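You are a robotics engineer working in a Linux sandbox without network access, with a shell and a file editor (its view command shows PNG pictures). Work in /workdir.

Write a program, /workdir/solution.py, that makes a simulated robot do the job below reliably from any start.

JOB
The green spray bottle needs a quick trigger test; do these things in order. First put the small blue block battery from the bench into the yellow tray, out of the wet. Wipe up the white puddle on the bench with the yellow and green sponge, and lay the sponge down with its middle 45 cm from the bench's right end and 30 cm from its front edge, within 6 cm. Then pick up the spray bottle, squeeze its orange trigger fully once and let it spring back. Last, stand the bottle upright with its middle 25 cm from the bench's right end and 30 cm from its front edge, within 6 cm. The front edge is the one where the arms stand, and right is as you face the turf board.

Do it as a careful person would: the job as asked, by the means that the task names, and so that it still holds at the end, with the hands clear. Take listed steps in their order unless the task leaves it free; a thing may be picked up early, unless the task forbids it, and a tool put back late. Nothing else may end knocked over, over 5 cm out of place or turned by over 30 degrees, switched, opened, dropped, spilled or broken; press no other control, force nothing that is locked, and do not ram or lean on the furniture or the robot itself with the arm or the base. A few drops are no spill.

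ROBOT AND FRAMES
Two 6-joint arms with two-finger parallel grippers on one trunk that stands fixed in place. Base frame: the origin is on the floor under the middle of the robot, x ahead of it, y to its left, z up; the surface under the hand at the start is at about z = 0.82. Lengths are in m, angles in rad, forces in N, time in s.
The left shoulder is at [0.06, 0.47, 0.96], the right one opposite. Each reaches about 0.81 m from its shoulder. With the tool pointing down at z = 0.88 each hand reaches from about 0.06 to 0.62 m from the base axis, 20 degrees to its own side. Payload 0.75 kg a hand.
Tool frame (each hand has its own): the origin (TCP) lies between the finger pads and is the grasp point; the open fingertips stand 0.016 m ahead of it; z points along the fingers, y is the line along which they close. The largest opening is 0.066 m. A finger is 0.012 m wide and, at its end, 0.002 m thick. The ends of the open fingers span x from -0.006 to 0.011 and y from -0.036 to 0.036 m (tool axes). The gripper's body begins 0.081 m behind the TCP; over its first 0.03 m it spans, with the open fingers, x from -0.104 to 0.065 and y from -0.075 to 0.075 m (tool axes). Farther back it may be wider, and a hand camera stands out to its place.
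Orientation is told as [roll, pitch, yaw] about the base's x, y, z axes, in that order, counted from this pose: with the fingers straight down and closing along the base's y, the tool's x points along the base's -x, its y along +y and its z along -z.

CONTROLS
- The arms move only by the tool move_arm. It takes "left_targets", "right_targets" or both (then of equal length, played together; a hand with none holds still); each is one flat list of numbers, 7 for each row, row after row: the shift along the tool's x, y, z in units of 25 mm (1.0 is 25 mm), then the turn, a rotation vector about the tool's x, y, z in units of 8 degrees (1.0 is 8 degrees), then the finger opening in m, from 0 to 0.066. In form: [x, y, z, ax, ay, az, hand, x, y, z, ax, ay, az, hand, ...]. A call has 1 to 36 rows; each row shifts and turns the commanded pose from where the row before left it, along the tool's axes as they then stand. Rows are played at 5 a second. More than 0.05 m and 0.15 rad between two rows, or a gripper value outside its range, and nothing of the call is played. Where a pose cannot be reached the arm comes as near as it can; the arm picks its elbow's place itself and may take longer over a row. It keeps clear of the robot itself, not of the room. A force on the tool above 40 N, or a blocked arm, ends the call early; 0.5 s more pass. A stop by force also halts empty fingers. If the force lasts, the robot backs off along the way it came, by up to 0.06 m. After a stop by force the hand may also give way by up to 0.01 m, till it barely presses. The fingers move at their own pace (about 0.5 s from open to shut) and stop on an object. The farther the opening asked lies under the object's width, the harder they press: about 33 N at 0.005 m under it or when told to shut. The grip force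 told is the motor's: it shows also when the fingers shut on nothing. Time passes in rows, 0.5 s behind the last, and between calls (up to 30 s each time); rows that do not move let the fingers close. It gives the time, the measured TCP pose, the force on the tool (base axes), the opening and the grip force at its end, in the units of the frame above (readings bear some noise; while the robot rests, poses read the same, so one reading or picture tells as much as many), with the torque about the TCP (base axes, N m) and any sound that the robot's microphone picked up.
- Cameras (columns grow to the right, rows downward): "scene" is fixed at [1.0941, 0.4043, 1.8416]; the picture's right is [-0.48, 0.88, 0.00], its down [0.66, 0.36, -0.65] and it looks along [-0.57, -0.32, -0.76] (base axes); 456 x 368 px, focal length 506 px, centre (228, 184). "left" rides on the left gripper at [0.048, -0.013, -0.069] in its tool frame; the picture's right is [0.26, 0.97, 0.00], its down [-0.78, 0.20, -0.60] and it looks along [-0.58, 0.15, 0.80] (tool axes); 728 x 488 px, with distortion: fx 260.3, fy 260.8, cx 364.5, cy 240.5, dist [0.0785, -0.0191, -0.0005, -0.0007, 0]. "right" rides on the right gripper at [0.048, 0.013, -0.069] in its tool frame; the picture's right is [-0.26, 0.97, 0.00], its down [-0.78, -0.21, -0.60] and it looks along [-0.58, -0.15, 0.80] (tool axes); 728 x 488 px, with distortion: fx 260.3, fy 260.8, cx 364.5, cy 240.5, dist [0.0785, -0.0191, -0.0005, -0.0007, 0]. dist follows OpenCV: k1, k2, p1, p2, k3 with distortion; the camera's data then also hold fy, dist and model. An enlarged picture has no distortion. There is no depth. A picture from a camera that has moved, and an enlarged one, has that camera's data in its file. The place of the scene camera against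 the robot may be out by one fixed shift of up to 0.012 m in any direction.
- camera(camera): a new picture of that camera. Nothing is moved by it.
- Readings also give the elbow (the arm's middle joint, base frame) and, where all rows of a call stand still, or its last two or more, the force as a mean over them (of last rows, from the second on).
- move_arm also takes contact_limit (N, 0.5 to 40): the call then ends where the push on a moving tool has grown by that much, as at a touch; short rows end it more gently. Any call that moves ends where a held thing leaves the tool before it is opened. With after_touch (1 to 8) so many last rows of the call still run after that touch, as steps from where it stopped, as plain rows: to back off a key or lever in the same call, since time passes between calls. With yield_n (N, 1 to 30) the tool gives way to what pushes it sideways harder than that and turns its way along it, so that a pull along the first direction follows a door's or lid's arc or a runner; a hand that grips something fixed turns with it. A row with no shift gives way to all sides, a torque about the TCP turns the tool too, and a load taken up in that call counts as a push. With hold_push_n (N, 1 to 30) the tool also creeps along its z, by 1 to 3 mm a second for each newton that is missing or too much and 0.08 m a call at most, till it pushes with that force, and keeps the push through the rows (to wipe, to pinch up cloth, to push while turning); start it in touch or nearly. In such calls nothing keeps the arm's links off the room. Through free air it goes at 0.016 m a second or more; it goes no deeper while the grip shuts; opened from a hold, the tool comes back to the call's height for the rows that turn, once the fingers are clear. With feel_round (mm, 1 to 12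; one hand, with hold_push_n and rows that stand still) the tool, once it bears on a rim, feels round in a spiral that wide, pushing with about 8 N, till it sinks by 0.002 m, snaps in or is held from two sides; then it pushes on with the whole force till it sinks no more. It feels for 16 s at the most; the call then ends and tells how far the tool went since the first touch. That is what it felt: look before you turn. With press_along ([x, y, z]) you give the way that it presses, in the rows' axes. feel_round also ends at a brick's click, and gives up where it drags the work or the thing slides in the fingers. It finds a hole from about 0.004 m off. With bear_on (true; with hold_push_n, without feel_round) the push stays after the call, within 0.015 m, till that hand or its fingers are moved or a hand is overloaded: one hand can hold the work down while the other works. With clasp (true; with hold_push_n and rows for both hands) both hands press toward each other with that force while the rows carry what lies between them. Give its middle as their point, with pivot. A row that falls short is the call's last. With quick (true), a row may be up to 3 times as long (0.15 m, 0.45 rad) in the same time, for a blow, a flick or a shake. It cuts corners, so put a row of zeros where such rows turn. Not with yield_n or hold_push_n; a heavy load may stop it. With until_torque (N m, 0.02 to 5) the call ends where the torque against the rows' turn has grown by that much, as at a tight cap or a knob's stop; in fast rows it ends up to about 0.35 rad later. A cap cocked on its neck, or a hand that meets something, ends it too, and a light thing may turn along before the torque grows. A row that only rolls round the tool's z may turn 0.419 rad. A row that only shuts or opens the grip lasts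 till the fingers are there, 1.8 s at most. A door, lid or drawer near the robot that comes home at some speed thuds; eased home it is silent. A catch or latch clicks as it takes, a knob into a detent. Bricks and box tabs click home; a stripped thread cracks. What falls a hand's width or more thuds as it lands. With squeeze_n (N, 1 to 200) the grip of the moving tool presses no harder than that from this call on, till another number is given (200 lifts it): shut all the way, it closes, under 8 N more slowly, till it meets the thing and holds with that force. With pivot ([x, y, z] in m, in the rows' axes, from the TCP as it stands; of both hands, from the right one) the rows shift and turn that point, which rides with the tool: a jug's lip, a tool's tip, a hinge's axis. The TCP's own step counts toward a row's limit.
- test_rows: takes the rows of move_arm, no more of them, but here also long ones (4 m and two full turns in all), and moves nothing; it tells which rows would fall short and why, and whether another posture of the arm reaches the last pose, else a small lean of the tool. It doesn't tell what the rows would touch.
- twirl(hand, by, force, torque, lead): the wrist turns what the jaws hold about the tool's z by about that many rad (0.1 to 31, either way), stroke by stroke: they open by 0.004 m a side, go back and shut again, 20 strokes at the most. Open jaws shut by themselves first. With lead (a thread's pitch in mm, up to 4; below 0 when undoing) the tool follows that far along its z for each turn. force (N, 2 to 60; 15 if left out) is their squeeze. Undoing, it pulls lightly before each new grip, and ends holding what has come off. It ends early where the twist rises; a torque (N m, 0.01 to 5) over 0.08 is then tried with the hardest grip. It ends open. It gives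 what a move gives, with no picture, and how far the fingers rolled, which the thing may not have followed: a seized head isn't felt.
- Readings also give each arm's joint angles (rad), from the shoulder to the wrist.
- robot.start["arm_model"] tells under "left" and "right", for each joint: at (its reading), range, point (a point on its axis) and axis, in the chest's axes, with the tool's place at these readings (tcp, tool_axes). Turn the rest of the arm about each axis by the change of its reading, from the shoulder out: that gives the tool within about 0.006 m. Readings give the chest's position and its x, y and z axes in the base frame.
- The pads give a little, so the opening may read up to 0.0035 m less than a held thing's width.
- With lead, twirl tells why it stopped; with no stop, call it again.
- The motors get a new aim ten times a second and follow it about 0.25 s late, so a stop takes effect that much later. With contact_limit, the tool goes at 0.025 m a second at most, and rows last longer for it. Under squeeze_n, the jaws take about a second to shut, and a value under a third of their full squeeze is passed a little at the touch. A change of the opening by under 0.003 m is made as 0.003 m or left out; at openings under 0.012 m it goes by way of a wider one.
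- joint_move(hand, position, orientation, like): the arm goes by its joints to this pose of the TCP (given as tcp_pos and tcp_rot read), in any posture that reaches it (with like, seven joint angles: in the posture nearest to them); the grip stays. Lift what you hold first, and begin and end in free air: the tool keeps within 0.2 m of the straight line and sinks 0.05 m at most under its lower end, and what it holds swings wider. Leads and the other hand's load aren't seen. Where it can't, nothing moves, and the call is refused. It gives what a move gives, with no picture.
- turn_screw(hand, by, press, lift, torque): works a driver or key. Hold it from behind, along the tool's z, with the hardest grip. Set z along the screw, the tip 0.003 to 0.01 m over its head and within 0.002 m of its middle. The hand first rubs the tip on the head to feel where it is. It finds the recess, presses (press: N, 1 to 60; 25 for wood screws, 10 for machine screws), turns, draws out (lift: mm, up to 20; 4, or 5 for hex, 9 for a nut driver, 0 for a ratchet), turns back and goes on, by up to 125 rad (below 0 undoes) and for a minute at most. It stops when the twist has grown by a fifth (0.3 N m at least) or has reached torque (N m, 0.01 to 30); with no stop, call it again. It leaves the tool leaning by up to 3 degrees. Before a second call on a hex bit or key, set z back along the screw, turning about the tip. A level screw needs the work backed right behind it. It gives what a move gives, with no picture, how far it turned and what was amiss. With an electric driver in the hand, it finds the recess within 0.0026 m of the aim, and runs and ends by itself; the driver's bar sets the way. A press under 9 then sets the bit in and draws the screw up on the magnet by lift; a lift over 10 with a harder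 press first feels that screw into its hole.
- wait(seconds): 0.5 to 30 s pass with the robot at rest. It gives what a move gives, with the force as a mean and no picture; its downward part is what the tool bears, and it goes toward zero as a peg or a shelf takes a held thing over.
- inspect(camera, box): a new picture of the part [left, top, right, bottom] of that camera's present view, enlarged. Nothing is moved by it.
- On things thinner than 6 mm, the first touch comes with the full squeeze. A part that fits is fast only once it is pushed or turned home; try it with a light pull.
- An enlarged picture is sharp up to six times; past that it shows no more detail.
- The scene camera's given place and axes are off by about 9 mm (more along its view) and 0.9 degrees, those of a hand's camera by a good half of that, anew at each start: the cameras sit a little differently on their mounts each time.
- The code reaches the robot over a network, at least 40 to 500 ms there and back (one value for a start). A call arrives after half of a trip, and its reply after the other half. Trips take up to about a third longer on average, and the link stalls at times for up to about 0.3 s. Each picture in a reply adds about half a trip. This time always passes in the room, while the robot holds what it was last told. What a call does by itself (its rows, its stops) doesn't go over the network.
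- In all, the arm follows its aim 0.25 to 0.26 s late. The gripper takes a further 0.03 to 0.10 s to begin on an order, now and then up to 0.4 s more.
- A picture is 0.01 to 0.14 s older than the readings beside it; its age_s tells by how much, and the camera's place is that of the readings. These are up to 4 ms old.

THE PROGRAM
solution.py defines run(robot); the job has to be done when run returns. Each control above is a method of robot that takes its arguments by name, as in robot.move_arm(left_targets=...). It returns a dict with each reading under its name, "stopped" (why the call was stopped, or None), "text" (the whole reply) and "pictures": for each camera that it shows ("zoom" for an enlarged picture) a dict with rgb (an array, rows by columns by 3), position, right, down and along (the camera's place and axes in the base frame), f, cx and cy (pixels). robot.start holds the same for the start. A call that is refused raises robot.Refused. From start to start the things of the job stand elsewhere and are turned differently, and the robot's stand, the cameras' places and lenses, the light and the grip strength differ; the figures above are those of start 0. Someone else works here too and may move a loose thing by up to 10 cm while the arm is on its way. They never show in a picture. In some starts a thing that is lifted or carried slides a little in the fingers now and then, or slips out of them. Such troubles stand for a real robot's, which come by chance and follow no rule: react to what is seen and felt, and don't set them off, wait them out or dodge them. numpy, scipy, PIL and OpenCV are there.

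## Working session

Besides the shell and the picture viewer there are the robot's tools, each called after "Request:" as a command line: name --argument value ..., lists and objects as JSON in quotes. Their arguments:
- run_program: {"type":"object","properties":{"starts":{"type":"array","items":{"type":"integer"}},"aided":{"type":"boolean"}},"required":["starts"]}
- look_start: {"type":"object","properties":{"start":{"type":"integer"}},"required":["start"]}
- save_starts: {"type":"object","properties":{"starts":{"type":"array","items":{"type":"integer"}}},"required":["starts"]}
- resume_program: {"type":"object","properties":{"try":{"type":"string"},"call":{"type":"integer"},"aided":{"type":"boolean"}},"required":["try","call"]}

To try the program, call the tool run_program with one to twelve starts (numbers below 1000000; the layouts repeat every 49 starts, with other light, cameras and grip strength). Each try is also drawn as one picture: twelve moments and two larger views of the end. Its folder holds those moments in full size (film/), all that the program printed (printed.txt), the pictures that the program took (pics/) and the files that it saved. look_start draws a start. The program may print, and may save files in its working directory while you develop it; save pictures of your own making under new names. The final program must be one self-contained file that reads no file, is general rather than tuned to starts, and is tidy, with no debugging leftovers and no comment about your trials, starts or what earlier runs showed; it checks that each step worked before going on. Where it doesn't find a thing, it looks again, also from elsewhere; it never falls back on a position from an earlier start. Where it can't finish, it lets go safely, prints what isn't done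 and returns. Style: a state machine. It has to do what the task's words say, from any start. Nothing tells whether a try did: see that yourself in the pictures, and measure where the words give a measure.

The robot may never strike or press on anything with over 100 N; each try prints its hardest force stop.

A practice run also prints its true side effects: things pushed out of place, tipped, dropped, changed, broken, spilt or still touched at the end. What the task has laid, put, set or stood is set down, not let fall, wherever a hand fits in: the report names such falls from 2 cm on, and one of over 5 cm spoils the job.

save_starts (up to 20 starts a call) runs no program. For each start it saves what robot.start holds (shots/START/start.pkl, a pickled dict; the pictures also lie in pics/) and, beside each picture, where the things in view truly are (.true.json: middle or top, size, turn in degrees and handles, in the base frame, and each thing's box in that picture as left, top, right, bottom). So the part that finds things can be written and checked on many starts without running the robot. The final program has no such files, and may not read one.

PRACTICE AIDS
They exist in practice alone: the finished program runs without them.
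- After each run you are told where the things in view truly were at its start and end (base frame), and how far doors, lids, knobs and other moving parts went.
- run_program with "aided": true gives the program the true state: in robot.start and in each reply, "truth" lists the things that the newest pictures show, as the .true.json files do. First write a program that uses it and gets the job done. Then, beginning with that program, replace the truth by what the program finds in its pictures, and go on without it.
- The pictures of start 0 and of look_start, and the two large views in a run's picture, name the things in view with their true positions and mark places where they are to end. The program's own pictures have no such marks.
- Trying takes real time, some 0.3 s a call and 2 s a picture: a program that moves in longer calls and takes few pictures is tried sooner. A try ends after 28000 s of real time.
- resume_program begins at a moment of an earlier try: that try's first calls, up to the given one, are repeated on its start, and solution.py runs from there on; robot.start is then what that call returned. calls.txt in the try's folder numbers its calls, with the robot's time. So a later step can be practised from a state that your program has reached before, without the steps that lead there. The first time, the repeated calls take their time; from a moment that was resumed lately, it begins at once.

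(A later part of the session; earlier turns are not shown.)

Request:
run_program --starts '[5,6,8,11,12,13,14,15]'

```text
start 5: the program ran to its end; ended at 443 s after 258 calls; force stops 5, the hardest at 61 N; side effects: sponge was laid on the spill, not wiped over it; picture: runs/029_start5/film.png
truly, at the start (base frame, m): block battery middle [0.56, -0.015, 0.828], turned -95.0 degrees; samples tray middle [0.515, 0.26, 0.84], turned 57.0 degrees; sponge middle [0.321, 0.198, 0.836]; bench top top [0.565, 0.37, 0.82], turned -90.0 degrees; small spray bottle trigger middle [0.317, -0.141, 1.0], turned to -0.0 degrees (shut 0.0, open 20.0); small spray bottle middle [0.347, -0.149, 0.932], turned -15.0 degrees; barbed joiner middle [0.472, 0.252, 0.831], turned 65.0 degrees; barbed elbow middle [0.514, 0.216, 0.831], turned 57.0 degrees; filter head middle [0.669, -0.13, 0.917], turned -90.0 degrees; sprinkler cap with the brown nozzle middle [0.674, -0.035, 0.946], turned -90.0 degrees; sprinkler riser with the brown nozzle middle [0.674, -0.035, 0.9], slid to -0.0 (shut 0.0, open 0.08); filter bowl middle [0.669, -0.13, 0.861], turned -90.0 degrees; tall pop-up sprinkler middle [0.674, -0.035, 0.88], turned -90.0 degrees; barbed end stop middle [0.512, 0.309, 0.831], turned 47.0 degrees; barbed tee middle [0.55, 0.271, 0.831], turned 57.0 degrees; sprinkler cap with the green nozzle middle [0.679, 0.035, 0.911], turned -90.0 degrees
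truly, at the end (base frame, m): block battery middle [0.56, -0.015, 0.828], turned -95.0 degrees; samples tray middle [0.515, 0.26, 0.84], turned 57.0 degrees; sponge middle [0.321, 0.198, 0.836]; bench top top [0.565, 0.37, 0.82], turned -90.0 degrees; small spray bottle trigger middle [0.455, -0.165, 1.0], turned to -0.0 degrees (shut 0.0, open 20.0); small spray bottle middle [0.481, -0.15, 0.932], turned 30.0 degrees; pipe offcut middle [0.349, 0.45, 0.828], turned -90.0 degrees; barbed joiner middle [0.472, 0.252, 0.831], turned 65.0 degrees; barbed end stop middle [0.512, 0.309, 0.831], turned 47.0 degrees; barbed elbow middle [0.514, 0.216, 0.831], turned 57.0 degrees; barbed tee middle [0.55, 0.271, 0.831], turned 57.0 degrees
truly, parts that move: small spray bottle trigger turns from 0 (shut) to 20 (open) degrees: -0 at the start, -0 to -0 on the way, -0 at the end; sprinkler riser with the brown nozzle slides from 0 (shut) to 80 (open) mm: -0 at the start, -0 to -0 on the way, -0 at the end; sprinkler riser with the green nozzle slides from 0 (shut) to 45 (open) mm: -0 at the start, -0 to -0 on the way, -0 at the end; blue tap lever turns from 0 (shut) to 90 (open) degrees: 0 at the start, 0 to 0 on the way, 0 at the end
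raise_bottle: the right arm stopped in row 5 (right hand): the held thing left the tool; the commanded pose is now the measured one
pick_fallen: the right arm stopped in row 8 (right hand): the force on the tool passed its limit at 53 N (the readings are from after the stop); the commanded pose is now the measured one
pick_fallen: the right arm stopped in row 2 (right hand): the force on the tool passed its limit at 40 N (the readings are from after the stop); the commanded pose is now the measured one
pick_fallen: the right arm stopped in row 9 (right hand): the force on the tool passed its limit at 61 N (the readings are from after the stop); the commanded pose is now the measured one
pick_fallen: the right arm stopped in row 8 (right hand): the force on the tool passed its limit at 40 N (the readings are from after the stop); the commanded pose is now the measured one
pick_fallen: the right arm stopped in row 8 (right hand): the force on the tool passed its limit at 49 N (the readings are from after the stop); the commanded pose is now the measured one

start 6: the program ran to its end; ended at 296 s after 163 calls; force stops 0; side effects: sponge was laid on the spill, not wiped over it; picture: runs/029_start6/film.png
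truly, at the start (base frame, m): block battery middle [0.585, -0.003, 0.828], turned -122.0 degrees; samples tray middle [0.579, 0.31, 0.84], turned -151.0 degrees; sponge middle [0.364, 0.223, 0.836]; bench top top [0.615, 0.37, 0.82], turned -90.0 degrees; small spray bottle trigger middle [0.342, -0.124, 1.0], turned to -0.0 degrees (shut 0.0, open 20.0); small spray bottle middle [0.373, -0.123, 0.932], turned 2.0 degrees; barbed end stop middle [0.559, 0.265, 0.831], turned -161.0 degrees; barbed tee middle [0.543, 0.316, 0.831], turned -151.0 degrees; pipe offcut middle [0.405, 0.45, 0.828], turned -90.0 degrees; barbed joiner middle [0.621, 0.297, 0.831], turned -143.0 degrees; filter head middle [0.725, -0.13, 0.917], turned -90.0 degrees; barbed elbow middle [0.601, 0.348, 0.831], turned -151.0 degrees; sprinkler cap with the brown nozzle middle [0.73, -0.035, 0.946], turned -90.0 degrees; sprinkler riser with the brown nozzle middle [0.73, -0.035, 0.9], slid to -0.0 (shut 0.0, open 0.08); catch cup middle [0.72, 0.14, 0.868], turned -90.0 degrees; filter bowl middle [0.725, -0.13, 0.861], turned -90.0 degrees
truly, at the end (base frame, m): block battery middle [0.585, -0.003, 0.828], turned -122.0 degrees; samples tray middle [0.579, 0.31, 0.84], turned -151.0 degrees; sponge middle [0.364, 0.223, 0.836]; bench top top [0.615, 0.37, 0.82], turned -90.0 degrees; small spray bottle trigger middle [0.504, -0.173, 1.0], turned to -0.0 degrees (shut 0.0, open 20.0); small spray bottle middle [0.53, -0.157, 0.932], turned 30.0 degrees; pipe offcut middle [0.405, 0.45, 0.828], turned -90.0 degrees; barbed tee middle [0.543, 0.316, 0.831], turned -151.0 degrees; barbed end stop middle [0.559, 0.265, 0.831], turned -161.0 degrees; barbed elbow middle [0.601, 0.348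, 0.831], turned -151.0 degrees
truly, parts that move: small spray bottle trigger turns from 0 (shut) to 20 (open) degrees: -0 at the start, -0 to -0 on the way, -0 at the end; sprinkler riser with the brown nozzle slides from 0 (shut) to 80 (open) mm: -0 at the start, -0 to -0 on the way, -0 at the end; sprinkler riser with the green nozzle slides from 0 (shut) to 45 (open) mm: -0 at the start, -0 to -0 on the way, -0 at the end; red mains valve lever turns from 0 (shut) to 90 (open) degrees: -0 at the start, -0 to -0 on the way, -0 at the end; drip line bleed lever turns from 0 (shut) to 90 (open) degrees: 0 at the start, 0 to 0 on the way, 0 at the end; blue tap lever turns from 0 (shut) to 90 (open) degrees: 0 at the start, 0 to 0 on the way, 0 at the end
pick_bottle: the bottle has slid down in the fingers

start 8: the program ran to its end; ended at 291 s after 185 calls; force stops 0; side effects: sponge was laid on the spill, not wiped over it; picture: runs/029_start8/film.png
truly, at the start (base frame, m): block battery middle [0.454, 0.185, 0.828], turned -30.0 degrees; samples tray middle [0.437, 0.318, 0.84], turned -175.0 degrees; sponge middle [0.339, 0.115, 0.836]; bench top top [0.565, 0.37, 0.82], turned -90.0 degrees; small spray bottle trigger middle [0.286, -0.261, 1.0], turned to -0.0 degrees (shut 0.0, open 20.0); small spray bottle middle [0.258, -0.25, 0.932], turned 159.0 degrees; barbed end stop middle [0.401, 0.285, 0.831], turned 175.0 degrees; barbed joiner middle [0.47, 0.289, 0.831], turned -167.0 degrees; barbed tee middle [0.407, 0.338, 0.831], turned -175.0 degrees; barbed elbow middle [0.473, 0.344, 0.831], turned -175.0 degrees; pipe offcut middle [0.362, 0.45, 0.828], turned -90.0 degrees; catch cup middle [0.677, 0.14, 0.868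], turned -90.0 degrees; sprinkler cap with the green nozzle middle [0.692, 0.035, 0.911], turned -90.0 degrees; sprinkler cap with the brown nozzle middle [0.687, -0.035, 0.946], turned -90.0 degrees; sprinkler riser with the green nozzle middle [0.692, 0.035, 0.882], slid to -0.0 (shut 0.0, open 0.045); filter head middle [0.682, -0.13, 0.917], turned -90.0 degrees
truly, at the end (base frame, m): block battery middle [0.454, 0.185, 0.828], turned -30.0 degrees; samples tray middle [0.437, 0.318, 0.84], turned -175.0 degrees; sponge middle [0.339, 0.115, 0.836]; bench top top [0.565, 0.37, 0.82], turned -90.0 degrees; small spray bottle trigger middle [0.524, -0.14, 1.0], turned to -0.0 degrees (shut 0.0, open 20.0); small spray bottle middle [0.497, -0.156, 0.932], turned -150.0 degrees; pipe offcut middle [0.362, 0.45, 0.828], turned -90.0 degrees; barbed tee middle [0.407, 0.338, 0.831], turned -175.0 degrees; barbed end stop middle [0.401, 0.285, 0.831], turned 175.0 degrees; barbed elbow middle [0.473, 0.344, 0.831], turned -175.0 degrees; barbed joiner middle [0.47, 0.289, 0.831], turned -167.0 degrees; measuring jug middle [0.31, 0.685, 0.892], turned -90.0 degrees
truly, parts that move: small spray bottle trigger turns from 0 (shut) to 20 (open) degrees: -0 at the start, -0 to -0 on the way, -0 at the end; sprinkler riser with the green nozzle slides from 0 (shut) to 45 (open) mm: -0 at the start, -0 to -0 on the way, -0 at the end; sprinkler riser with the brown nozzle slides from 0 (shut) to 80 (open) mm: -0 at the start, -0 to -0 on the way, -0 at the end
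put_bottle_aside: the right arm stopped in row 6 (right hand): the held thing left the tool; the commanded pose is now the measured one
put_bottle_aside: the right arm stopped in row 5 (right hand): the held thing left the tool; the commanded pose is now the measured one

start 11: the program ran to its end; ended at 204 s after 123 calls; force stops 0; side effects: sponge was laid on the spill, not wiped over it; picture: runs/029_start11/film.png
truly, at the start (base frame, m): block battery middle [0.61, 0.119, 0.828], turned -144.0 degrees; samples tray middle [0.557, 0.285, 0.84], turned -40.0 degrees; sponge middle [0.283, 0.164, 0.836]; bench top top [0.615, 0.37, 0.82], turned -90.0 degrees; small spray bottle trigger middle [0.29, -0.117, 1.0], turned to -0.0 degrees (shut 0.0, open 20.0); small spray bottle middle [0.288, -0.086, 0.932], turned 93.0 degrees; barbed elbow middle [0.513, 0.292, 0.831], turned -40.0 degrees; sprinkler cap with the brown nozzle middle [0.718, -0.035, 0.946], turned -90.0 degrees; filter head middle [0.713, -0.13, 0.917], turned -90.0 degrees; barbed tee middle [0.564, 0.249, 0.831], turned -40.0 degrees; sprinkler riser with the brown nozzle middle [0.718, -0.035, 0.9], slid to -0.0 (shut 0.0, open 0.08); tall pop-up sprinkler middle [0.718, -0.035, 0.88], turned -90.0 degrees; pipe offcut middle [0.393, 0.45, 0.828], turned -90.0 degrees; sprinkler cap with the green nozzle middle [0.723, 0.035, 0.911], turned -90.0 degrees; barbed joiner middle [0.554, 0.329, 0.831], turned -32.0 degrees; filter bowl middle [0.713, -0.13, 0.861], turned -90.0 degrees
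truly, at the end (base frame, m): block battery middle [0.61, 0.119, 0.828], turned -144.0 degrees; samples tray middle [0.557, 0.285, 0.84], turned -40.0 degrees; sponge middle [0.283, 0.164, 0.836]; bench top top [0.615, 0.37, 0.82], turned -90.0 degrees; small spray bottle trigger middle [0.566, -0.124, 1.0], turned to -0.0 degrees (shut 0.0, open 20.0); small spray bottle middle [0.54, -0.14, 0.932], turned -149.0 degrees; pipe offcut middle [0.393, 0.45, 0.828], turned -90.0 degrees; barbed elbow middle [0.513, 0.292, 0.831], turned -40.0 degrees; measuring jug middle [0.36, 0.685, 0.892], turned -90.0 degrees; barbed joiner middle [0.554, 0.329, 0.831], turned -32.0 degrees; barbed tee middle [0.564, 0.249, 0.831], turned -40.0 degrees
truly, parts that move: small spray bottle trigger turns from 0 (shut) to 20 (open) degrees: -0 at the start, -0 to -0 on the way, -0 at the end; sprinkler riser with the brown nozzle slides from 0 (shut) to 80 (open) mm: -0 at the start, -0 to -0 on the way, -0 at the end; sprinkler riser with the green nozzle slides from 0 (shut) to 45 (open) mm: -0 at the start, -0 to -0 on the way, -0 at the end
raise_bottle: the bottle is not in sight

start 12: the program ran to its end; ended at 230 s after 123 calls; force stops 0; side effects: sponge was laid on the spill, not wiped over it; picture: runs/029_start12/film.png
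truly, at the start (base frame, m): block battery middle [0.552, 0.005, 0.828], turned 11.0 degrees; samples tray middle [0.465, 0.371, 0.84], turned 12.0 degrees; sponge middle [0.372, 0.214, 0.836]; bench top top [0.565, 0.42, 0.82], turned -90.0 degrees; small spray bottle trigger middle [0.271, -0.041, 1.0], turned to -0.0 degrees (shut 0.0, open 20.0); small spray bottle middle [0.282, -0.07, 0.932], turned -69.0 degrees; barbed elbow middle [0.433, 0.341, 0.831], turned 12.0 degrees; barbed tee middle [0.497, 0.354, 0.831], turned 12.0 degrees; barbed joiner middle [0.429, 0.396, 0.831], turned 20.0 degrees; barbed end stop middle [0.497, 0.408, 0.831], turned 2.0 degrees; catch cup middle [0.672, 0.19, 0.868], turned -90.0 degrees; pipe offcut middle [0.357, 0.5, 0.828], turned -90.0 degrees; sprinkler cap with the green nozzle middle [0.687, 0.085, 0.911], turned -90.0 degrees; catch cup middle [0.682, 0.29, 0.868], turned -90.0 degrees; sprinkler riser with the green nozzle middle [0.687, 0.085, 0.882], slid to -0.0 (shut 0.0, open 0.045); sprinkler cap with the brown nozzle middle [0.682, 0.015, 0.946], turned -90.0 degrees
truly, at the end (base frame, m): block battery middle [0.552, 0.005, 0.828], turned 11.0 degrees; samples tray middle [0.465, 0.371, 0.84], turned 12.0 degrees; sponge middle [0.372, 0.214, 0.836]; bench top top [0.565, 0.42, 0.82], turned -90.0 degrees; small spray bottle trigger middle [0.463, -0.133, 1.0], turned to -0.0 degrees (shut 0.0, open 20.0); small spray bottle middle [0.485, -0.112, 0.932], turned 44.0 degrees; pipe offcut middle [0.357, 0.5, 0.828], turned -90.0 degrees; barbed joiner middle [0.429, 0.396, 0.831], turned 20.0 degrees; barbed elbow middle [0.433, 0.341, 0.831], turned 12.0 degrees; barbed end stop middle [0.497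, 0.408, 0.831], turned 2.0 degrees; barbed tee middle [0.497, 0.354, 0.831], turned 12.0 degrees
truly, parts that move: small spray bottle trigger turns from 0 (shut) to 20 (open) degrees: -0 at the start, -0 to -0 on the way, -0 at the end; sprinkler riser with the green nozzle slides from 0 (shut) to 45 (open) mm: -0 at the start, -0 to -0 on the way, -0 at the end; sprinkler riser with the brown nozzle slides from 0 (shut) to 80 (open) mm: -0 at the start, -0 to -0 on the way, -0 at the end; blue tap lever turns from 0 (shut) to 90 (open) degrees: 0 at the start, 0 to 0 on the way, 0 at the end

start 13: the program ran to its end; ended at 464 s after 297 calls; force stops 0; side effects: spray tipped; spray is still touched; sponge was laid on the spill, not wiped over it; picture: runs/029_start13/film.png
truly, at the start (base frame, m): block battery middle [0.597, -0.063, 0.828], turned 52.0 degrees; samples tray middle [0.507, 0.232, 0.84], turned 178.0 degrees; sponge middle [0.293, 0.121, 0.836]; bench top top [0.615, 0.27, 0.82], turned -90.0 degrees; small spray bottle trigger middle [0.35, -0.194, 1.0], turned to -0.0 degrees (shut 0.0, open 20.0); small spray bottle middle [0.37, -0.217, 0.932], turned -48.0 degrees; barbed end stop middle [0.467, 0.204, 0.831], turned 168.0 degrees; barbed tee middle [0.48, 0.256, 0.831], turned 178.0 degrees; barbed joiner middle [0.536, 0.199, 0.831], turned -174.0 degrees; pipe offcut middle [0.38, 0.35, 0.828], turned -90.0 degrees; barbed elbow middle [0.546, 0.254, 0.831], turned 178.0 degrees; sprinkler cap with the brown nozzle middle [0.705, -0.135, 0.946], turned -90.0 degrees; filter head middle [0.7, -0.23, 0.917], turned -90.0 degrees; sprinkler riser with the brown nozzle middle [0.705, -0.135, 0.9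], slid to -0.0 (shut 0.0, open 0.08); tall pop-up sprinkler middle [0.705, -0.135, 0.88], turned -90.0 degrees; filter bowl middle [0.7, -0.23, 0.861], turned -90.0 degrees
truly, at the end (base frame, m): block battery middle [0.597, -0.063, 0.828], turned 52.0 degrees; samples tray middle [0.507, 0.232, 0.84], turned 178.0 degrees; sponge middle [0.293, 0.121, 0.836]; bench top top [0.615, 0.27, 0.82], turned -90.0 degrees; small spray bottle trigger middle [0.206, -0.094, 0.862], turned to -0.0 degrees (shut 0.0, open 20.0); small spray bottle middle [0.259, -0.146, 0.855], turned -31.0 degrees; pipe offcut middle [0.38, 0.35, 0.828], turned -90.0 degrees; measuring jug middle [0.36, 0.585, 0.892], turned -90.0 degrees; barbed tee middle [0.48, 0.256, 0.831], turned 178.0 degrees; barbed end stop middle [0.467, 0.204, 0.831], turned 168.0 degrees; barbed elbow middle [0.546, 0.254, 0.831], turned 178.0 degrees; barbed joiner middle [0.536, 0.199, 0.831], turned -174.0 degrees; insulating tape middle [0.545, 0.585, 0.829], turned -90.0 degrees
truly, parts that move: small spray bottle trigger turns from 0 (shut) to 20 (open) degrees: -0 at the start, -0 to -0 on the way, -0 at the end; sprinkler riser with the brown nozzle slides from 0 (shut) to 80 (open) mm: -0 at the start, -0 to -0 on the way, -0 at the end; sprinkler riser with the green nozzle slides from 0 (shut) to 45 (open) mm: -0 at the start, -0 to -0 on the way, -0 at the end
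survey: not everything has been found
survey: not everything has been found
pick_fallen: the bottle on its right side is not in sight
survey: not everything has been found
survey: not everything has been found
survey: not everything has been found
survey: not everything has been found
survey: not everything has been found
survey: not everything has been found
not done: stand the bottle in its place

start 14: the program ran to its end; ended at 216 s after 140 calls; force stops 0; side effects: sponge was laid on the spill, not wiped over it; picture: runs/029_start14/film.png
truly, at the start (base frame, m): block battery middle [0.657, -0.1, 0.828], turned -92.0 degrees; samples tray middle [0.535, 0.265, 0.84], turned 38.0 degrees; sponge middle [0.315, 0.126, 0.836]; bench top top [0.615, 0.27, 0.82], turned -90.0 degrees; small spray bottle trigger middle [0.26, -0.244, 1.0], turned to -0.0 degrees (shut 0.0, open 20.0); small spray bottle middle [0.291, -0.246, 0.932], turned -3.0 degrees; barbed elbow middle [0.519, 0.224, 0.831], turned 38.0 degrees; barbed joiner middle [0.492, 0.272, 0.831], turned 46.0 degrees; pipe offcut middle [0.412, 0.35, 0.828], turned -90.0 degrees; barbed tee middle [0.571, 0.264, 0.831], turned 38.0 degrees; barbed end stop middle [0.548, 0.312, 0.831], turned 28.0 degrees; filter head middle [0.732, -0.23, 0.917], turned -90.0 degrees; sprinkler cap with the brown nozzle middle [0.737, -0.135, 0.946], turned -90.0 degrees; catch cup middle [0.727, 0.04, 0.868], turned -90.0 degrees; sprinkler riser with the brown nozzle middle [0.737, -0.135, 0.9], slid to -0.0 (shut 0.0, open 0.08); filter bowl middle [0.732, -0.23, 0.861], turned -90.0 degrees
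truly, at the end (base frame, m): block battery middle [0.657, -0.1, 0.828], turned -92.0 degrees; samples tray middle [0.535, 0.265, 0.84], turned 38.0 degrees; sponge middle [0.315, 0.126, 0.836]; bench top top [0.615, 0.27, 0.82], turned -90.0 degrees; small spray bottle trigger middle [0.575, -0.227, 1.0], turned to -0.0 degrees (shut 0.0, open 20.0); small spray bottle middle [0.549, -0.243, 0.932], turned -149.0 degrees; measuring jug middle [0.36, 0.585, 0.892], turned -90.0 degrees; pipe offcut middle [0.412, 0.35, 0.828], turned -90.0 degrees; barbed joiner middle [0.492, 0.272, 0.831], turned 46.0 degrees; barbed end stop middle [0.548, 0.312, 0.831], turned 28.0 degrees; barbed elbow middle [0.519, 0.224, 0.831], turned 38.0 degrees; insulating tape middle [0.545, 0.585, 0.829], turned -90.0 degrees; barbed tee middle [0.571, 0.264, 0.831], turned 38.0 degrees
truly, parts that move: small spray bottle trigger turns from 0 (shut) to 20 (open) degrees: -0 at the start, -0 to -0 on the way, -0 at the end; sprinkler riser with the brown nozzle slides from 0 (shut) to 80 (open) mm: -0 at the start, -0 to -0 on the way, -0 at the end; sprinkler riser with the green nozzle slides from 0 (shut) to 45 (open) mm: -0 at the start, -0 to -0 on the way, -0 at the end; drip line bleed lever turns from 0 (shut) to 90 (open) degrees: 0 at the start, 0 to 0 on the way, 0 at the end; red mains valve lever turns from 0 (shut) to 90 (open) degrees: -0 at the start, -0 to -0 on the way, -0 at the end

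start 15: the program ran to its end; ended at 195 s after 124 calls; force stops 0; side effects: sponge was laid on the spill, not wiped over it; picture: runs/029_start15/film.png
truly, at the start (base frame, m): block battery middle [0.491, 0.142, 0.828], turned 107.0 degrees; samples tray middle [0.565, 0.272, 0.84], turned 0.0 degrees; sponge middle [0.321, 0.173, 0.836]; bench top top [0.615, 0.37, 0.82], turned -90.0 degrees; small spray bottle trigger middle [0.418, -0.169, 1.0], turned to -0.0 degrees (shut 0.0, open 20.0); small spray bottle middle [0.436, -0.194, 0.932], turned -54.0 degrees; barbed elbow middle [0.527, 0.249, 0.831], turned 0.0 degrees; filter head middle [0.717, -0.13, 0.917], turned -90.0 degrees; barbed joiner middle [0.535, 0.304, 0.831], turned 8.0 degrees; sprinkler cap with the brown nozzle middle [0.722, -0.035, 0.946], turned -90.0 degrees; filter bowl middle [0.717, -0.13, 0.861], turned -90.0 degrees; barbed tee middle [0.593, 0.249, 0.831], turned 0.0 degrees; sprinkler riser with the brown nozzle middle [0.722, -0.035, 0.9], slid to -0.0 (shut 0.0, open 0.08); tall pop-up sprinkler middle [0.722, -0.035, 0.88], turned -90.0 degrees; pipe offcut middle [0.397, 0.45, 0.828], turned -90.0 degrees
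truly, at the end (base frame, m): block battery middle [0.491, 0.142, 0.828], turned 107.0 degrees; samples tray middle [0.565, 0.272, 0.84], turned 0.0 degrees; sponge middle [0.321, 0.173, 0.836]; bench top top [0.615, 0.37, 0.82], turned -90.0 degrees; small spray bottle trigger middle [0.57, -0.132, 1.0], turned to -0.0 degrees (shut 0.0, open 20.0); small spray bottle middle [0.544, -0.148, 0.932], turned -149.0 degrees; pipe offcut middle [0.397, 0.45, 0.828], turned -90.0 degrees; barbed joiner middle [0.535, 0.304, 0.831], turned 8.0 degrees; barbed elbow middle [0.527, 0.249, 0.831], turned 0.0 degrees; barbed end stop middle [0.604, 0.302, 0.831], turned -10.0 degrees
truly, parts that move: small spray bottle trigger turns from 0 (shut) to 20 (open) degrees: -0 at the start, -0 to -0 on the way, -0 at the end; sprinkler riser with the brown nozzle slides from 0 (shut) to 80 (open) mm: -0 at the start, -0 to -0 on the way, -0 at the end; sprinkler riser with the green nozzle slides from 0 (shut) to 45 (open) mm: -0 at the start, -0 to -0 on the way, -0 at the end; drip line bleed lever turns from 0 (shut) to 90 (open) degrees: 0 at the start, 0 to 0 on the way, 0 at the end
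```

```bash
cd /workdir; ls; ls runs 2>/dev/null | tail -30; wc -l src/*.py; cat final.sh; cat build.sh
```

```text
__pycache__
body.py
body_bottle.py
body_far.py
body_sponge.py
body_x.py
build.sh
build_topple.sh
dev.py
dev_topple.py
e1.py
e10.py
e11.py
e2.py
e3.py
e4.py
e5.py
e6.py
e7.py
e8.py
e9.py
ed.py
final.sh
harness.py
lagdata.npy
lagseq.pkl
lib0.py
lint.py
m2.py
mont.py
old
pics
pics.py
pm.py
puddles.pkl
rec.py
replay.py
runs
shots
sm.sh
sol.py
solution.py
src
start0
t1.py
t10.py
t11.py
t12.py
t13.py
t14.py
t15.py
t16.py
t17.py
t18.py
t19.py
t2.py
t20.py
t21.py
t22.py
t23.py
t24.py
t25.py
t26.py
t27.py
t28.py
t29.py
t3.py
t30.py
t31.py
t32.py
t33.py
t34.py
t35.py
t36.py
t37.py
t38.py
t39.py
t4.py
t40.py
t41.py
t42.py
t43.py
t5.py
t6.py
t7.py
t8.py
t9.py
tab.py
v
025_start162
026_start201
026_start202
026_start203
026_start204
026_start205
026_start206
026_start207
026_start208
026_start209
026_start210
026_start211
027_start1
027_start2
027_start3
028_start11
028_start2
028_start3
028_start5
028_start6
028_start7
028_start8
029_start11
029_start12
029_start13
029_start14
029_start15
029_start5
029_start6
029_start8
  147 src/10_geometry.py
   62 src/20_shapes.py
  405 src/30_vision.py
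  251 src/40_arm.py
  129 src/50_plan.py
  107 src/55_bench.py
  263 src/57_grasps.py
  538 src/60_job.py
 1902 total
#!/bin/sh
# the deliverable: sources without the note lines and without the harness
cd /workdir; cat src/*.py | grep -v "^ *note(" > solution.py
python3 -m py_compile solution.py; awk 'length>120{print FILENAME": "FNR": "length}' solution.py; grep -n "note(\|azl" solution.py; wc -l solution.py
#!/bin/sh
cd /workdir; cat src/*.py > sol.py; cat sol.py harness.py > solution.py
```

```bash
cd /workdir; cat src/60_job.py
```

```text
# ---------------------------------------------------------------- the job

STEPS = ('put the battery into the tray', 'wipe up the puddle', 'lay the sponge in its place',
         'squeeze the trigger', 'stand the bottle in its place')
STOW, WIPE, LAY, SQUEEZE, STAND = STEPS
# Points on the bench at which the hands look first, and those at which they look when something is missing.
LOOKOUTS = ((0.27, -0.3), (0.52, -0.14), (0.36, -0.04), (0.27, 0.16), (0.53, 0.22))
MORE_LOOKOUTS = ((0.48, -0.35), (0.3, -0.18), (0.6, 0.0), (0.45, 0.08), (0.4, 0.36))
GOAL_LIMIT = 0.047
# Metres a row; the tall bottle, which tips easily, goes slowly.
CARRY_PACE, BOTTLE_PACE = 0.018, 0.008
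SPONGE_GRIP = 0.044
SHALLOW_HOLD = 0.202
WIPE_PRESS = 0.005
RELAY_COST = 100
MOST_VISITS = 10

Held = namedtuple('Held', 'hand name grip')


def chosen(choice, what):
    if choice is None:
        raise Setback(f'no way was found to {what}')
    return choice.result


class Job:
    """A state machine: each state is a method that does one step, checks it and returns the next state."""

    def __init__(self, robot):
        self.robot, self.bench = robot, Bench()
        self.left, self.right = Hand(robot, 'left'), Hand(robot, 'right')
        self.left.twin, self.right.twin = self.right, self.left
        self.done = set()
        self.held = None

    def run(self):
        visits, state = Counter(), self.rise
        while state:
            visits[state] += 1
            if state != self.choose and visits[state] > MOST_VISITS:
                state = self.finish
            try:
                state = state()
            except (Setback, self.robot.Refused) as setback:
                print(f'{state.__name__}: {setback}')
                note('SETBACK', state.__name__, setback)
                state = None if state == self.finish else self.recover
        for step in STEPS:
            if step not in self.done:
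                print('not done:', step)

    # ------------------------------------------------------------ moving and looking

    def holds(self, hand):
        return self.held is not None and self.held.hand is hand

    def go(self, hand, pose):
        """Takes a hand, with what it holds, round the obstacles to a pose."""
        load, without, pace = (), [], 0.03
        if self.holds(hand):
            load, without = load_of(self.held.name, self.held.grip), [self.held.name]
            pace = BOTTLE_PACE if self.held.name in POSTURES else CARRY_PACE
        Planner(hand, self.bench.blocks(without) + hand.twin.blocks(), hand.width, load).go(pose, pace)

    def park(self, hand):
        """Takes an empty hand to its own side, high above the bench."""
        shoulder = hand.linkage.shoulder
        pose = Pose([0.27, 0.85 * shoulder[1], 1.12], tool_axes(-0.7 * shoulder[1], 0.2))
        bent_up = hand.linkage.solve(hand.read)[3] < 0
        if not bent_up and np.linalg.norm(hand.pose.p - pose.p) > 0.05:
            self.go(hand, pose)
        if bent_up or not hand.aim_known:
            hand.swing(pose)

    def withdraw(self, hand):
        """Opens a hand, draws it back from whatever it is at, and parks it."""
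        if hand.opening < OPEN:
            hand.grip(OPEN)
        if 'sponge' in self.bench.things and np.linalg.norm(hand.pose.p - self.bench.things['sponge'].p) < 0.055:
            self.leave_sponge(hand)
        pose = hand.pose
        if abs(pose.R[2, 2]) < 0.35:
            hand.creep(pose.backed(0.05), 0.01)
            hand.move(pose.backed(0.14))
        elif pose.p[2] < 1.06:
            ways = (pose.above(0.05), pose.raised(0.05), pose.backed(0.05))
            hand.creep(max(ways, key=lambda way: min(0.0, hand.linkage.slack(way))), 0.01)
        self.park(hand)

    def view(self, hand):
        """A hand's view without what it holds."""
        view = hand.look()
        if self.holds(hand):
            view.hide(KINDS[self.held.name].shape, (self.held.grip * hand.mount).inverse(), 8)
        return view

    def look_at(self, hand, point, far):
        self.go(hand, chosen(plan_lookout(self.bench, hand, point, far), 'look at the bench there'))
        return self.view(hand)

    def look_for_wet(self, hand):
        views = []
        for far in (0.36, 0.25, 0.47):
            views.append(self.look_at(hand, self.bench.wet.mean(axis=0), far))
            wet = self.bench.still_wet(views)
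            if wet is not None:
                return wet
        raise Setback('the wiped place is not in sight')

    def locate(self, hand, name, view=None):
        """Measures a thing and the hand's error anew; tells whether the thing is about where it was taken to be."""
        view, known, kind = view or self.view(hand), self.bench.things[name], KINDS[name]
        guesses = [known] + search_bench(view, kind.shape, known.p, 0.03, known.yaw + np.radians([-12, 0, 12]))
        found = list(filter(None, [sight(view, name, guesses, 0.03)] + sightings(view, name, 0.03)))
        if not found:
            raise Setback(f'the {name} is not in sight')
        best = max(found, key=lambda sighting: sighting.score)
        hand.error += best.correction
        view.tool = nudged(view.tool, best.correction)
        turned = wrap(best.pose.yaw - known.yaw, kind.period)
        self.bench.things[name] = Pose(best.pose.p, turn_z(known.yaw + turned))
        note('locate', name, best.pose.p[:2], 'moved', 1000*(best.pose.p - known.p)[:2], np.degrees(turned), 'score', best.score, 'err', 1000*hand.error[:3], np.degrees(hand.error[3:]))
        return np.linalg.norm(best.pose.p - known.p) < 0.025 and abs(turned) < 0.25

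    def approach(self, hand, name, stations):
        """Goes through poses given in a thing's frame and looks from each; tells whether the thing stayed put."""
        self.park(hand.twin)
        self.go(hand, self.bench.things[name] * stations[0])
        for station in stations[1:]:
            if not self.locate(hand, name):
                break
            hand.creep(self.bench.things[name] * station, 0.01)
        else:
            if self.locate(hand, name):
                return True
        hand.move(hand.pose.above(0.05), pace=0.015)
        return False

    def take(self, hand, name, opening, width):
        """Shuts the jaws on a thing and lifts it a little."""
        hand.grip(opening)
        if not hand.holding or abs(hand.width - width) > 0.009:
            raise Setback(f'the jaws missed the {name}')
        grip = self.bench.things[name].inverse() * hand.pose
        self.held = Held(hand, name, squared(grip) if name in ('sponge', 'bottle') else grip)
        hand.creep(hand.pose.raised(0.025), 0.008)
        del self.bench.things[name]
        self.check_grip()

    def check_grip(self):
        """Sees how the thing now sits in the fingers; the sponge, squashed out of shape, is only felt."""
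        hand, name, grip = self.held
        if not hand.holding:
            raise Setback(f'the {name} has left the fingers')
        if name == 'sponge':
            return
        view, kind, fits = hand.look(), KINDS[name], []
        for guess in (grip, grip.raised(0.016) if name == 'bottle' else squared(grip)):
            pose, share = fit_free(view, kind.shape, hand.pose * guess.inverse(), kind.handle, 0.015)
            fits.append((share, pose.inverse() * hand.pose))
        share, seen = max(fits, key=lambda fit: fit[0])
        shift = np.linalg.norm(seen.inverse()(kind.handle) - grip.inverse()(kind.handle))
        note('in hand', name, share, 1000*(seen.inverse()(kind.handle) - grip.inverse()(kind.handle)), np.degrees(turn_vector(grip.R.T @ seen.R)))
        if share > (0.5 if shift > 0.007 or seen.angle_to(grip) > 0.09 else 0.7):
            self.held = Held(hand, name, seen)
            if name == 'bottle' and grip(FINGERTIP)[2] < SHALLOW_HOLD <= seen(FINGERTIP)[2]:
                raise Setback('the bottle has slid down in the fingers')

    def set_down(self, place, opening=OPEN):
        """Carries what is held to a place on the bench, sets it down there, lets go and sees where it is."""
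        hand, name, _ = self.held
        self.go(hand, (place * self.held.grip).raised(0.025))
        self.check_grip()
        hand.touch_down(place * self.held.grip)
        self.bench.things[name] = place
        self.let_go(NECK_OPENING if name in FALLEN else opening)
        self.locate(hand, name)

    def let_go(self, opening):
        """Opens the jaws and draws the hand off the thing, so that the camera sees it."""
        hand, name, _ = self.held
        hand.grip(opening)
        self.held = None
        if name == 'sponge':
            self.leave_sponge(hand)
        elif name == 'battery':
            hand.creep(hand.pose.raised(0.045), 0.012)
        hand.creep(hand.pose.backed(0.065), 0.012)

    def leave_sponge(self, hand):
        """Lifts the open jaws off the sponge. If they are askew it sticks: they shut over it to feel for that."""
        pose = start = hand.pose
        for roll in np.radians([4, -4, 8, -8, 0]):
            hand.creep(pose.raised(0.034))
            hand.grip(SPONGE_GRIP)
            stuck = hand.holding
            note('leave sponge', stuck, hand.width)
            if stuck:
                pose = Pose(start.p, turn(roll * heading(start.azimuth)) @ start.R)
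                hand.creep(pose, floor=np.inf)
            hand.grip(OPEN)
            if not stuck:
                return
        raise Setback('the sponge sticks between the fingers')

    # ------------------------------------------------------------ states

    def rise(self):
        """Takes both hands straight up, over everything that stands on the bench."""
        for hand in (self.left, self.right):
            hand.creep(hand.pose.raised(max(0.0, 1.11 - hand.pose.p[2])), 0.012)
        return self.survey

    def survey(self):
        """Looks the bench over with both hands, and again from elsewhere for what has not been found."""
        bench = self.bench
        found = {name: [] for name in KINDS if name != 'battery' or STOW not in self.done}
        views = {self.right: [], self.left: []}
        for points in (lambda: LOOKOUTS, lambda: self.hints(bench.missing(found)), lambda: MORE_LOOKOUTS):
            for point in sorted(points(), key=lambda point: point[1]):
                hand = self.left if point[1] > 0.03 else self.right
                self.park(hand.twin)
                lookout = plan_lookout(bench, hand, point, 0.36)
                if lookout:
                    self.go(hand, lookout.result)
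                    views[hand].append(hand.look())
                    for name in found:
                        found[name] += sightings(views[hand][-1], name, 0.06)
            errors, things = adjust(views, credible(found), 0.06)
            for hand, error in errors.items():
                hand.error += error
            bench.update(things, views[self.right] + views[self.left])
            note('survey', {k: np.round([*p.p[:2], np.degrees(p.yaw)], 3).tolist() for k, p in things.items()}, [round(float(strength(agreeing(g, KINDS[k].period))), 1) for k, g in found.items()], bench.front, bench.right, bench.wet is not None and (len(bench.wet), bench.wet.mean(0)[:2].round(3).tolist()), [h.error[2:3].round(4).tolist() + np.degrees(h.error[3:]).round(1).tolist() + [h.mount_found] for h in views])
            if 'battery' in found and 'tray' in things and bench.battery_in_tray(views[self.right] + views[self.left]):
                self.done.add(STOW)
                del found['battery']
                things.pop('battery', None)
            if not bench.missing(found) and bench.wet is not None:
                return self.pick_fallen if bench.posture in FALLEN else self.review
        raise Setback('not everything has been found')

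    def hints(self, names):
        """Where the scene camera sees the things that the hands have not found."""
        view = View(self.robot.camera(camera='scene')['pictures']['scene'])
        return [sighting.pose.p for name in names for sighting in sightings(view, name, 0.01)[:1]]

    def review(self):
        """Goes by the survey as to what lies in its place; with nothing left to do, the job is at its end."""
        for before, step, name in ((WIPE, LAY, 'sponge'), (SQUEEZE, STAND, 'bottle')):
            self.done.discard(step)
            if before in self.done and self.bench.off_goal(name) < GOAL_LIMIT:
                self.done.add(step)
        return self.finish if self.done == set(STEPS) else self.choose

    def choose(self):
        """Picks the next step from what is done and what is in hand."""
        name = self.held and self.held.name
        if name == 'battery':
            return self.stow_battery if self.holds(self.left) else self.hand_on
        if name == 'sponge':
            return self.lay_sponge if WIPE in self.done else self.wipe
        if name == 'bottle':
            if LAY not in self.done:
                return self.put_bottle_aside
            return self.stand_bottle if SQUEEZE in self.done else self.squeeze_trigger
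        for step, state in ((STOW, self.pick_battery), (LAY, self.pick_sponge), (STAND, self.pick_bottle)):
            if step not in self.done:
                return state
        return self.survey

    def pick_battery(self):
        bench, left, right = self.bench, self.left, self.right
        if bench.tray_room is None:
            self.park(right)
            view = self.look_at(left, bench.things['tray'].p, 0.22)
            self.locate(left, 'tray', view)
            bench.map_tray([view])
        hand, choice = left, plan_battery(bench, left, lambda grip: plan_tray(bench, left, grip))
        if choice is None or choice.cost > RELAY_COST:
            relay = plan_battery(bench, right, lambda grip: plan_relay(bench, right, left, 'battery', grip))
            if relay and (choice is None or relay.cost + RELAY_COST < choice.cost):
                hand, choice = right, relay
        if choice is None:
            return self.make_room
        grip, width = choice.result, battery_width(choice.result)
        note('battery plan', hand.side, choice.cost, azl(grip))
        hand.opening = min(OPEN, width + 0.024)
        if not self.approach(hand, 'battery', battery_stations(grip)):
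            return self.pick_battery
        hand.settle(bench.things['battery'] * grip, 0.002)
        self.take(hand, 'battery', 0.0, width)
        return self.choose

    def hand_on(self):
        """Lays what is held where the left hand can reach it well."""
        hand, name, grip = self.held
        self.set_down(chosen(plan_relay(self.bench, hand, self.left, name, grip), f'hand the {name} on'))
        return self.choose

    def stow_battery(self):
        bench, hand = self.bench, self.left
        choice = plan_tray(bench, hand, self.held.grip)
        if choice is None:
            return self.hand_on
        note('tray plan', choice.cost, choice.result.p, azl(choice.result))
        battery = choice.result * self.held.grip.inverse()
        far, near, over = tray_stations(choice.result)
        if not self.approach(hand, 'tray', [far]):
            return self.stow_battery
        hand.creep(bench.things['tray'] * near, 0.01)
        with suppress(Setback):
            if not self.locate(hand, 'tray'):
                return self.stow_battery
        hand.creep(bench.things['tray'] * over, 0.01)
        self.check_grip()
        hand.touch_down(bench.things['tray'] * battery * self.held.grip)
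        self.let_go(hand.width + 0.01)
        hand.opening = OPEN
        view = self.look_at(hand, bench.things['tray'].p, 0.22)
        self.locate(hand, 'tray', view)
        if not bench.battery_in_tray([view]):
            raise Setback('the battery is not in the tray')
        self.done.add(STOW)
        return self.choose

    def pick_sponge(self):
        bench, hand = self.bench, self.left

        def later(grip):
            lay = plan_goal(bench, hand, 'sponge', grip)
            return lay if WIPE in self.done else lay and both(lay, plan_strokes(bench, hand, grip))

        choice = plan_sponge(bench, hand, later)
        if choice is None:
            return self.make_room
        entry = choice.result
        note('sponge plan', choice.cost, azl(entry[-1]))
        hand.opening = OPEN
        if not self.approach(hand, 'sponge', entry[:3]):
            return self.pick_sponge
        sponge = bench.things['sponge']
        hand.settle(sponge * entry[3])
        hand.settle(sponge * entry[4], 0.002)
        hand.creep(sponge * entry[5])
        pushed = sponge.shifted(sponge.R[:, 1] * entry[6].p[1])
        seen, share = fit_free(hand.look(), SPONGE, pushed, KINDS['sponge'].handle, 0.01)
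        note('sponge entry', share, 1000*pushed.inverse()(seen.p), np.degrees(turn_vector(pushed.R.T @ seen.R)))
        if share < 0.45 or abs(seen.R[2, 1]) > np.radians(3.5):
            raise Setback('a finger has come down on the sponge')
        hand.settle(sponge * entry[6], 0.003)
        bench.things['sponge'] = pushed
        self.take(hand, 'sponge', SPONGE_GRIP, SPONGE_GRIP + 0.002)
        return self.choose

    def wipe(self):
        bench, hand = self.bench, self.held.hand
        choice = plan_strokes(bench, hand, self.held.grip)
        strokes = chosen(choice, 'wipe the puddle')
        note('wipe plan', choice.cost, np.degrees(strokes[0].yaw), [p.p[:2].round(3).tolist() for p in strokes])
        self.go(hand, (strokes[0] * self.held.grip).raised(0.025))
        self.check_grip()
        grip = self.held.grip
        hand.touch_down(strokes[0] * grip)
        level = min(0.003, hand.pose.p[2] - (strokes[0] * grip).p[2])
        note('pressed', hand.pose.p[2] - (strokes[0] * grip).p[2])
        poses = [(stroke * grip).raised(level) for stroke in strokes]
        for start, end in zip(poses, poses[1:]):
            hand.rub(start, end, WIPE_PRESS)
        hand.creep(hand.pose.raised(0.025), 0.008)
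        self.check_grip()
        self.go(hand, (chosen(plan_goal(bench, hand, 'sponge', grip), 'lay the sponge down') * grip).raised(0.025))
        bench.things['sponge'] = hand.pose * grip.inverse()
        wet = self.look_for_wet(hand.twin)
        del bench.things['sponge']
        self.park(hand.twin)
        note('still wet', len(wet))
        if not len(wet):
            bench.dry = True
            self.done.add(WIPE)
            return self.choose
        before, bench.wet = bench.wet, wet
        if len(wet) > 0.8 * len(before):
            raise Setback('the sponge does not take the puddle up')
        return self.choose

    def lay_sponge(self):
        hand, name, grip = self.held
        self.set_down(chosen(plan_goal(self.bench, hand, name, grip), 'lay the sponge down'))
        if self.bench.off_goal(name) < GOAL_LIMIT:
            self.done.add(LAY)
        return self.choose

    def make_room(self):
        """With no way to a thing, the bottle is put aside; if it stands there already, the arms may stretch farther."""
        bench = self.bench
        if bench.posture == 'bottle' and np.linalg.norm(bench.things['bottle'].p[:2] - bench.aside) > 0.065:
            return self.pick_bottle
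        for hand in (self.left, self.right):
            hand.linkage.most_stretch = min(0.99, hand.linkage.most_stretch + 0.01)
        return self.survey

    def pick_bottle(self):
        """Takes the bottle by its head: for the test, to stand it, or to put it aside."""
        bench, hand = self.bench, self.right

        def later(grip):
            stand = plan_goal(bench, hand, 'bottle', grip)
            return stand if SQUEEZE in self.done else stand and both(stand, plan_squeeze(bench, hand, self.left, grip))

        choice = (LAY in self.done and plan_bottle(bench, hand, later)
                  or plan_bottle(bench, hand, lambda grip: plan_aside(bench, hand, 'bottle', grip), range(-24, 25, 8)))
        grip = chosen(choice, 'take the bottle')
        note('bottle plan', choice.cost, azl(grip))
        hand.opening = OPEN
        if not self.approach(hand, 'bottle', [grip.backed(0.07), grip.backed(0.04)]):
            return self.pick_bottle
        hand.settle(bench.things['bottle'] * grip, 0.002)
        self.take(hand, 'bottle', 0.0, 0.027)
        return self.choose

    def put_bottle_aside(self):
        hand, name, grip = self.held
        self.set_down(chosen(plan_aside(self.bench, hand, name, grip), 'put the bottle aside'))
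        return self.pick_fallen if name in FALLEN else self.choose

    def squeeze_trigger(self):
        """The right hand holds the bottle up, and the left pinches its trigger against its neck."""
        holder, pincher = self.right, self.left
        choice = plan_squeeze(self.bench, holder, pincher, self.held.grip)
        if choice is None:
            return self.put_bottle_aside
        self.park(pincher)
        self.go(holder, choice.result.raised(0.025 - SQUEEZE_LIFT) * self.held.grip)
        self.check_grip()
        holder.creep(choice.result * self.held.grip, 0.01)
        bottle = holder.pose * self.held.grip.inverse()
        pincher.opening = OPEN
        pincher.swing((bottle * PINCH).backed(0.14))
        for back, radius in ((0.14, 0.05), (0.08, 0.015), (0.048, 0.01), (0.028, 0.01)):
            pincher.creep((bottle * PINCH_ENTRY).backed(back), 0.01)
            seen, share = fit_free(pincher.look(), BOTTLE, bottle, (0.0, 0.0, 0.17), radius)
            note('pinch look', share, 1000*(seen([0, 0, .17]) - bottle([0, 0, .17])), np.degrees(turn_vector(seen.R @ bottle.R.T)))
            if share < 0.5 or pincher.linkage.slack(seen * PINCH) < -0.005:
                raise Setback('the bottle is not seen where it is held')
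            bottle = seen
        pincher.settle((bottle * PINCH_ENTRY).backed(0.028))
        pincher.creep(bottle * PINCH_ENTRY, 0.006)
        pincher.settle(bottle * PINCH, 0.003)
        clicks = pincher.clicks
        with suppress(Setback):
            pincher.grip(0.0)
        if pincher.clicks == clicks and not 0.04 < pincher.width < 0.0475:
            raise Setback('the trigger has not gone home')
        self.done.add(SQUEEZE)
        self.withdraw(pincher)
        return self.choose

    def stand_bottle(self):
        self.check_grip()
        hand, name, grip = self.held
        hand.creep(hand.pose.raised(BENCH_Z + 0.025 - (hand.pose * grip.inverse()).p[2]), 0.01)
        choice = plan_goal(self.bench, hand, name, grip)
        if choice is None:
            return self.put_bottle_aside
        self.set_down(choice.result)
        if self.bench.off_goal(name) < GOAL_LIMIT:
            self.done.add(STAND)
        return self.choose

    def pick_fallen(self):
        """Takes the fallen bottle by its neck: to raise it, or to lay it where there is room for that."""
        bench, name = self.bench, self.bench.posture
        for hand, then in ((self.right, plan_raising), (self.left, plan_raising), (self.right, plan_aside)):
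            choice = plan_neck(bench, hand, name, partial(then, bench, hand, name))
            if choice:
                break
        else:
            return self.make_room
        grip = choice.result
        note('neck plan', hand.side, then.__name__, choice.cost, azl(grip))
        hand.opening = NECK_OPENING
        if not self.approach(hand, name, battery_stations(grip)):
            return self.pick_fallen
        hand.settle(bench.things[name] * grip, 0.002)
        self.take(hand, name, 0.0, 0.027)
        return self.raise_bottle

    def raise_bottle(self):
        hand, name, grip = self.held
        choice = plan_raising(self.bench, hand, name, grip)
        if choice is None:
            return self.put_bottle_aside
        for pose in choice.result:
            hand.move(pose * self.held.grip, pace=BOTTLE_PACE)
            self.check_grip()
        bottle = choice.result[-1] * FALLEN[name]
        self.held = Held(hand, 'bottle', FALLEN[name].inverse() * self.held.grip)
        self.set_down(Pose.on_bench(*bottle.p[:2], bottle.yaw), NECK_OPENING)
        return self.survey

    def recover(self):
        """Frees the hands after a setback, so that the bench can be looked over anew."""
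        if self.held and not self.held.hand.holding:
            self.held = None
        for hand in (self.left, self.right):
            hand.mishaps.append(hand.pose)
            if not self.holds(hand):
                self.withdraw(hand)
        return self.put_by if self.held else self.survey

    def put_by(self):
        """Sets down close by what is held; a bottle that has slid till it stands on the bench is just let go."""
        hand, name, grip = self.held
        thing = hand.pose * grip.inverse()
        if name == 'bottle' and thing.p[2] < BENCH_Z + 0.008 and thing.R[2, 2] > 0.99:
            self.bench.things[name] = Pose.on_bench(*thing.p[:2], thing.yaw)
            self.let_go(OPEN)
        else:
            choice = plan_placing(self.bench, hand, name, grip, spots_near(thing.p, 0.15, 0.03),
                                  lambda yaw: 100 * abs(wrap(yaw - thing.yaw)))
            self.set_down(chosen(choice, f'put the {name} by'))
        return self.survey

    def finish(self):
        """Sets down whatever is still held and takes both hands clear."""
        if self.held and self.held.hand.holding:
            hand, name, grip = self.held
            hand.touch_down(resting(name, hand.pose * grip.inverse(), BENCH_Z) * grip)
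        self.held = None
        for hand in (self.left, self.right):
            self.withdraw(hand)


def run(robot):
    Job(robot).run()
```

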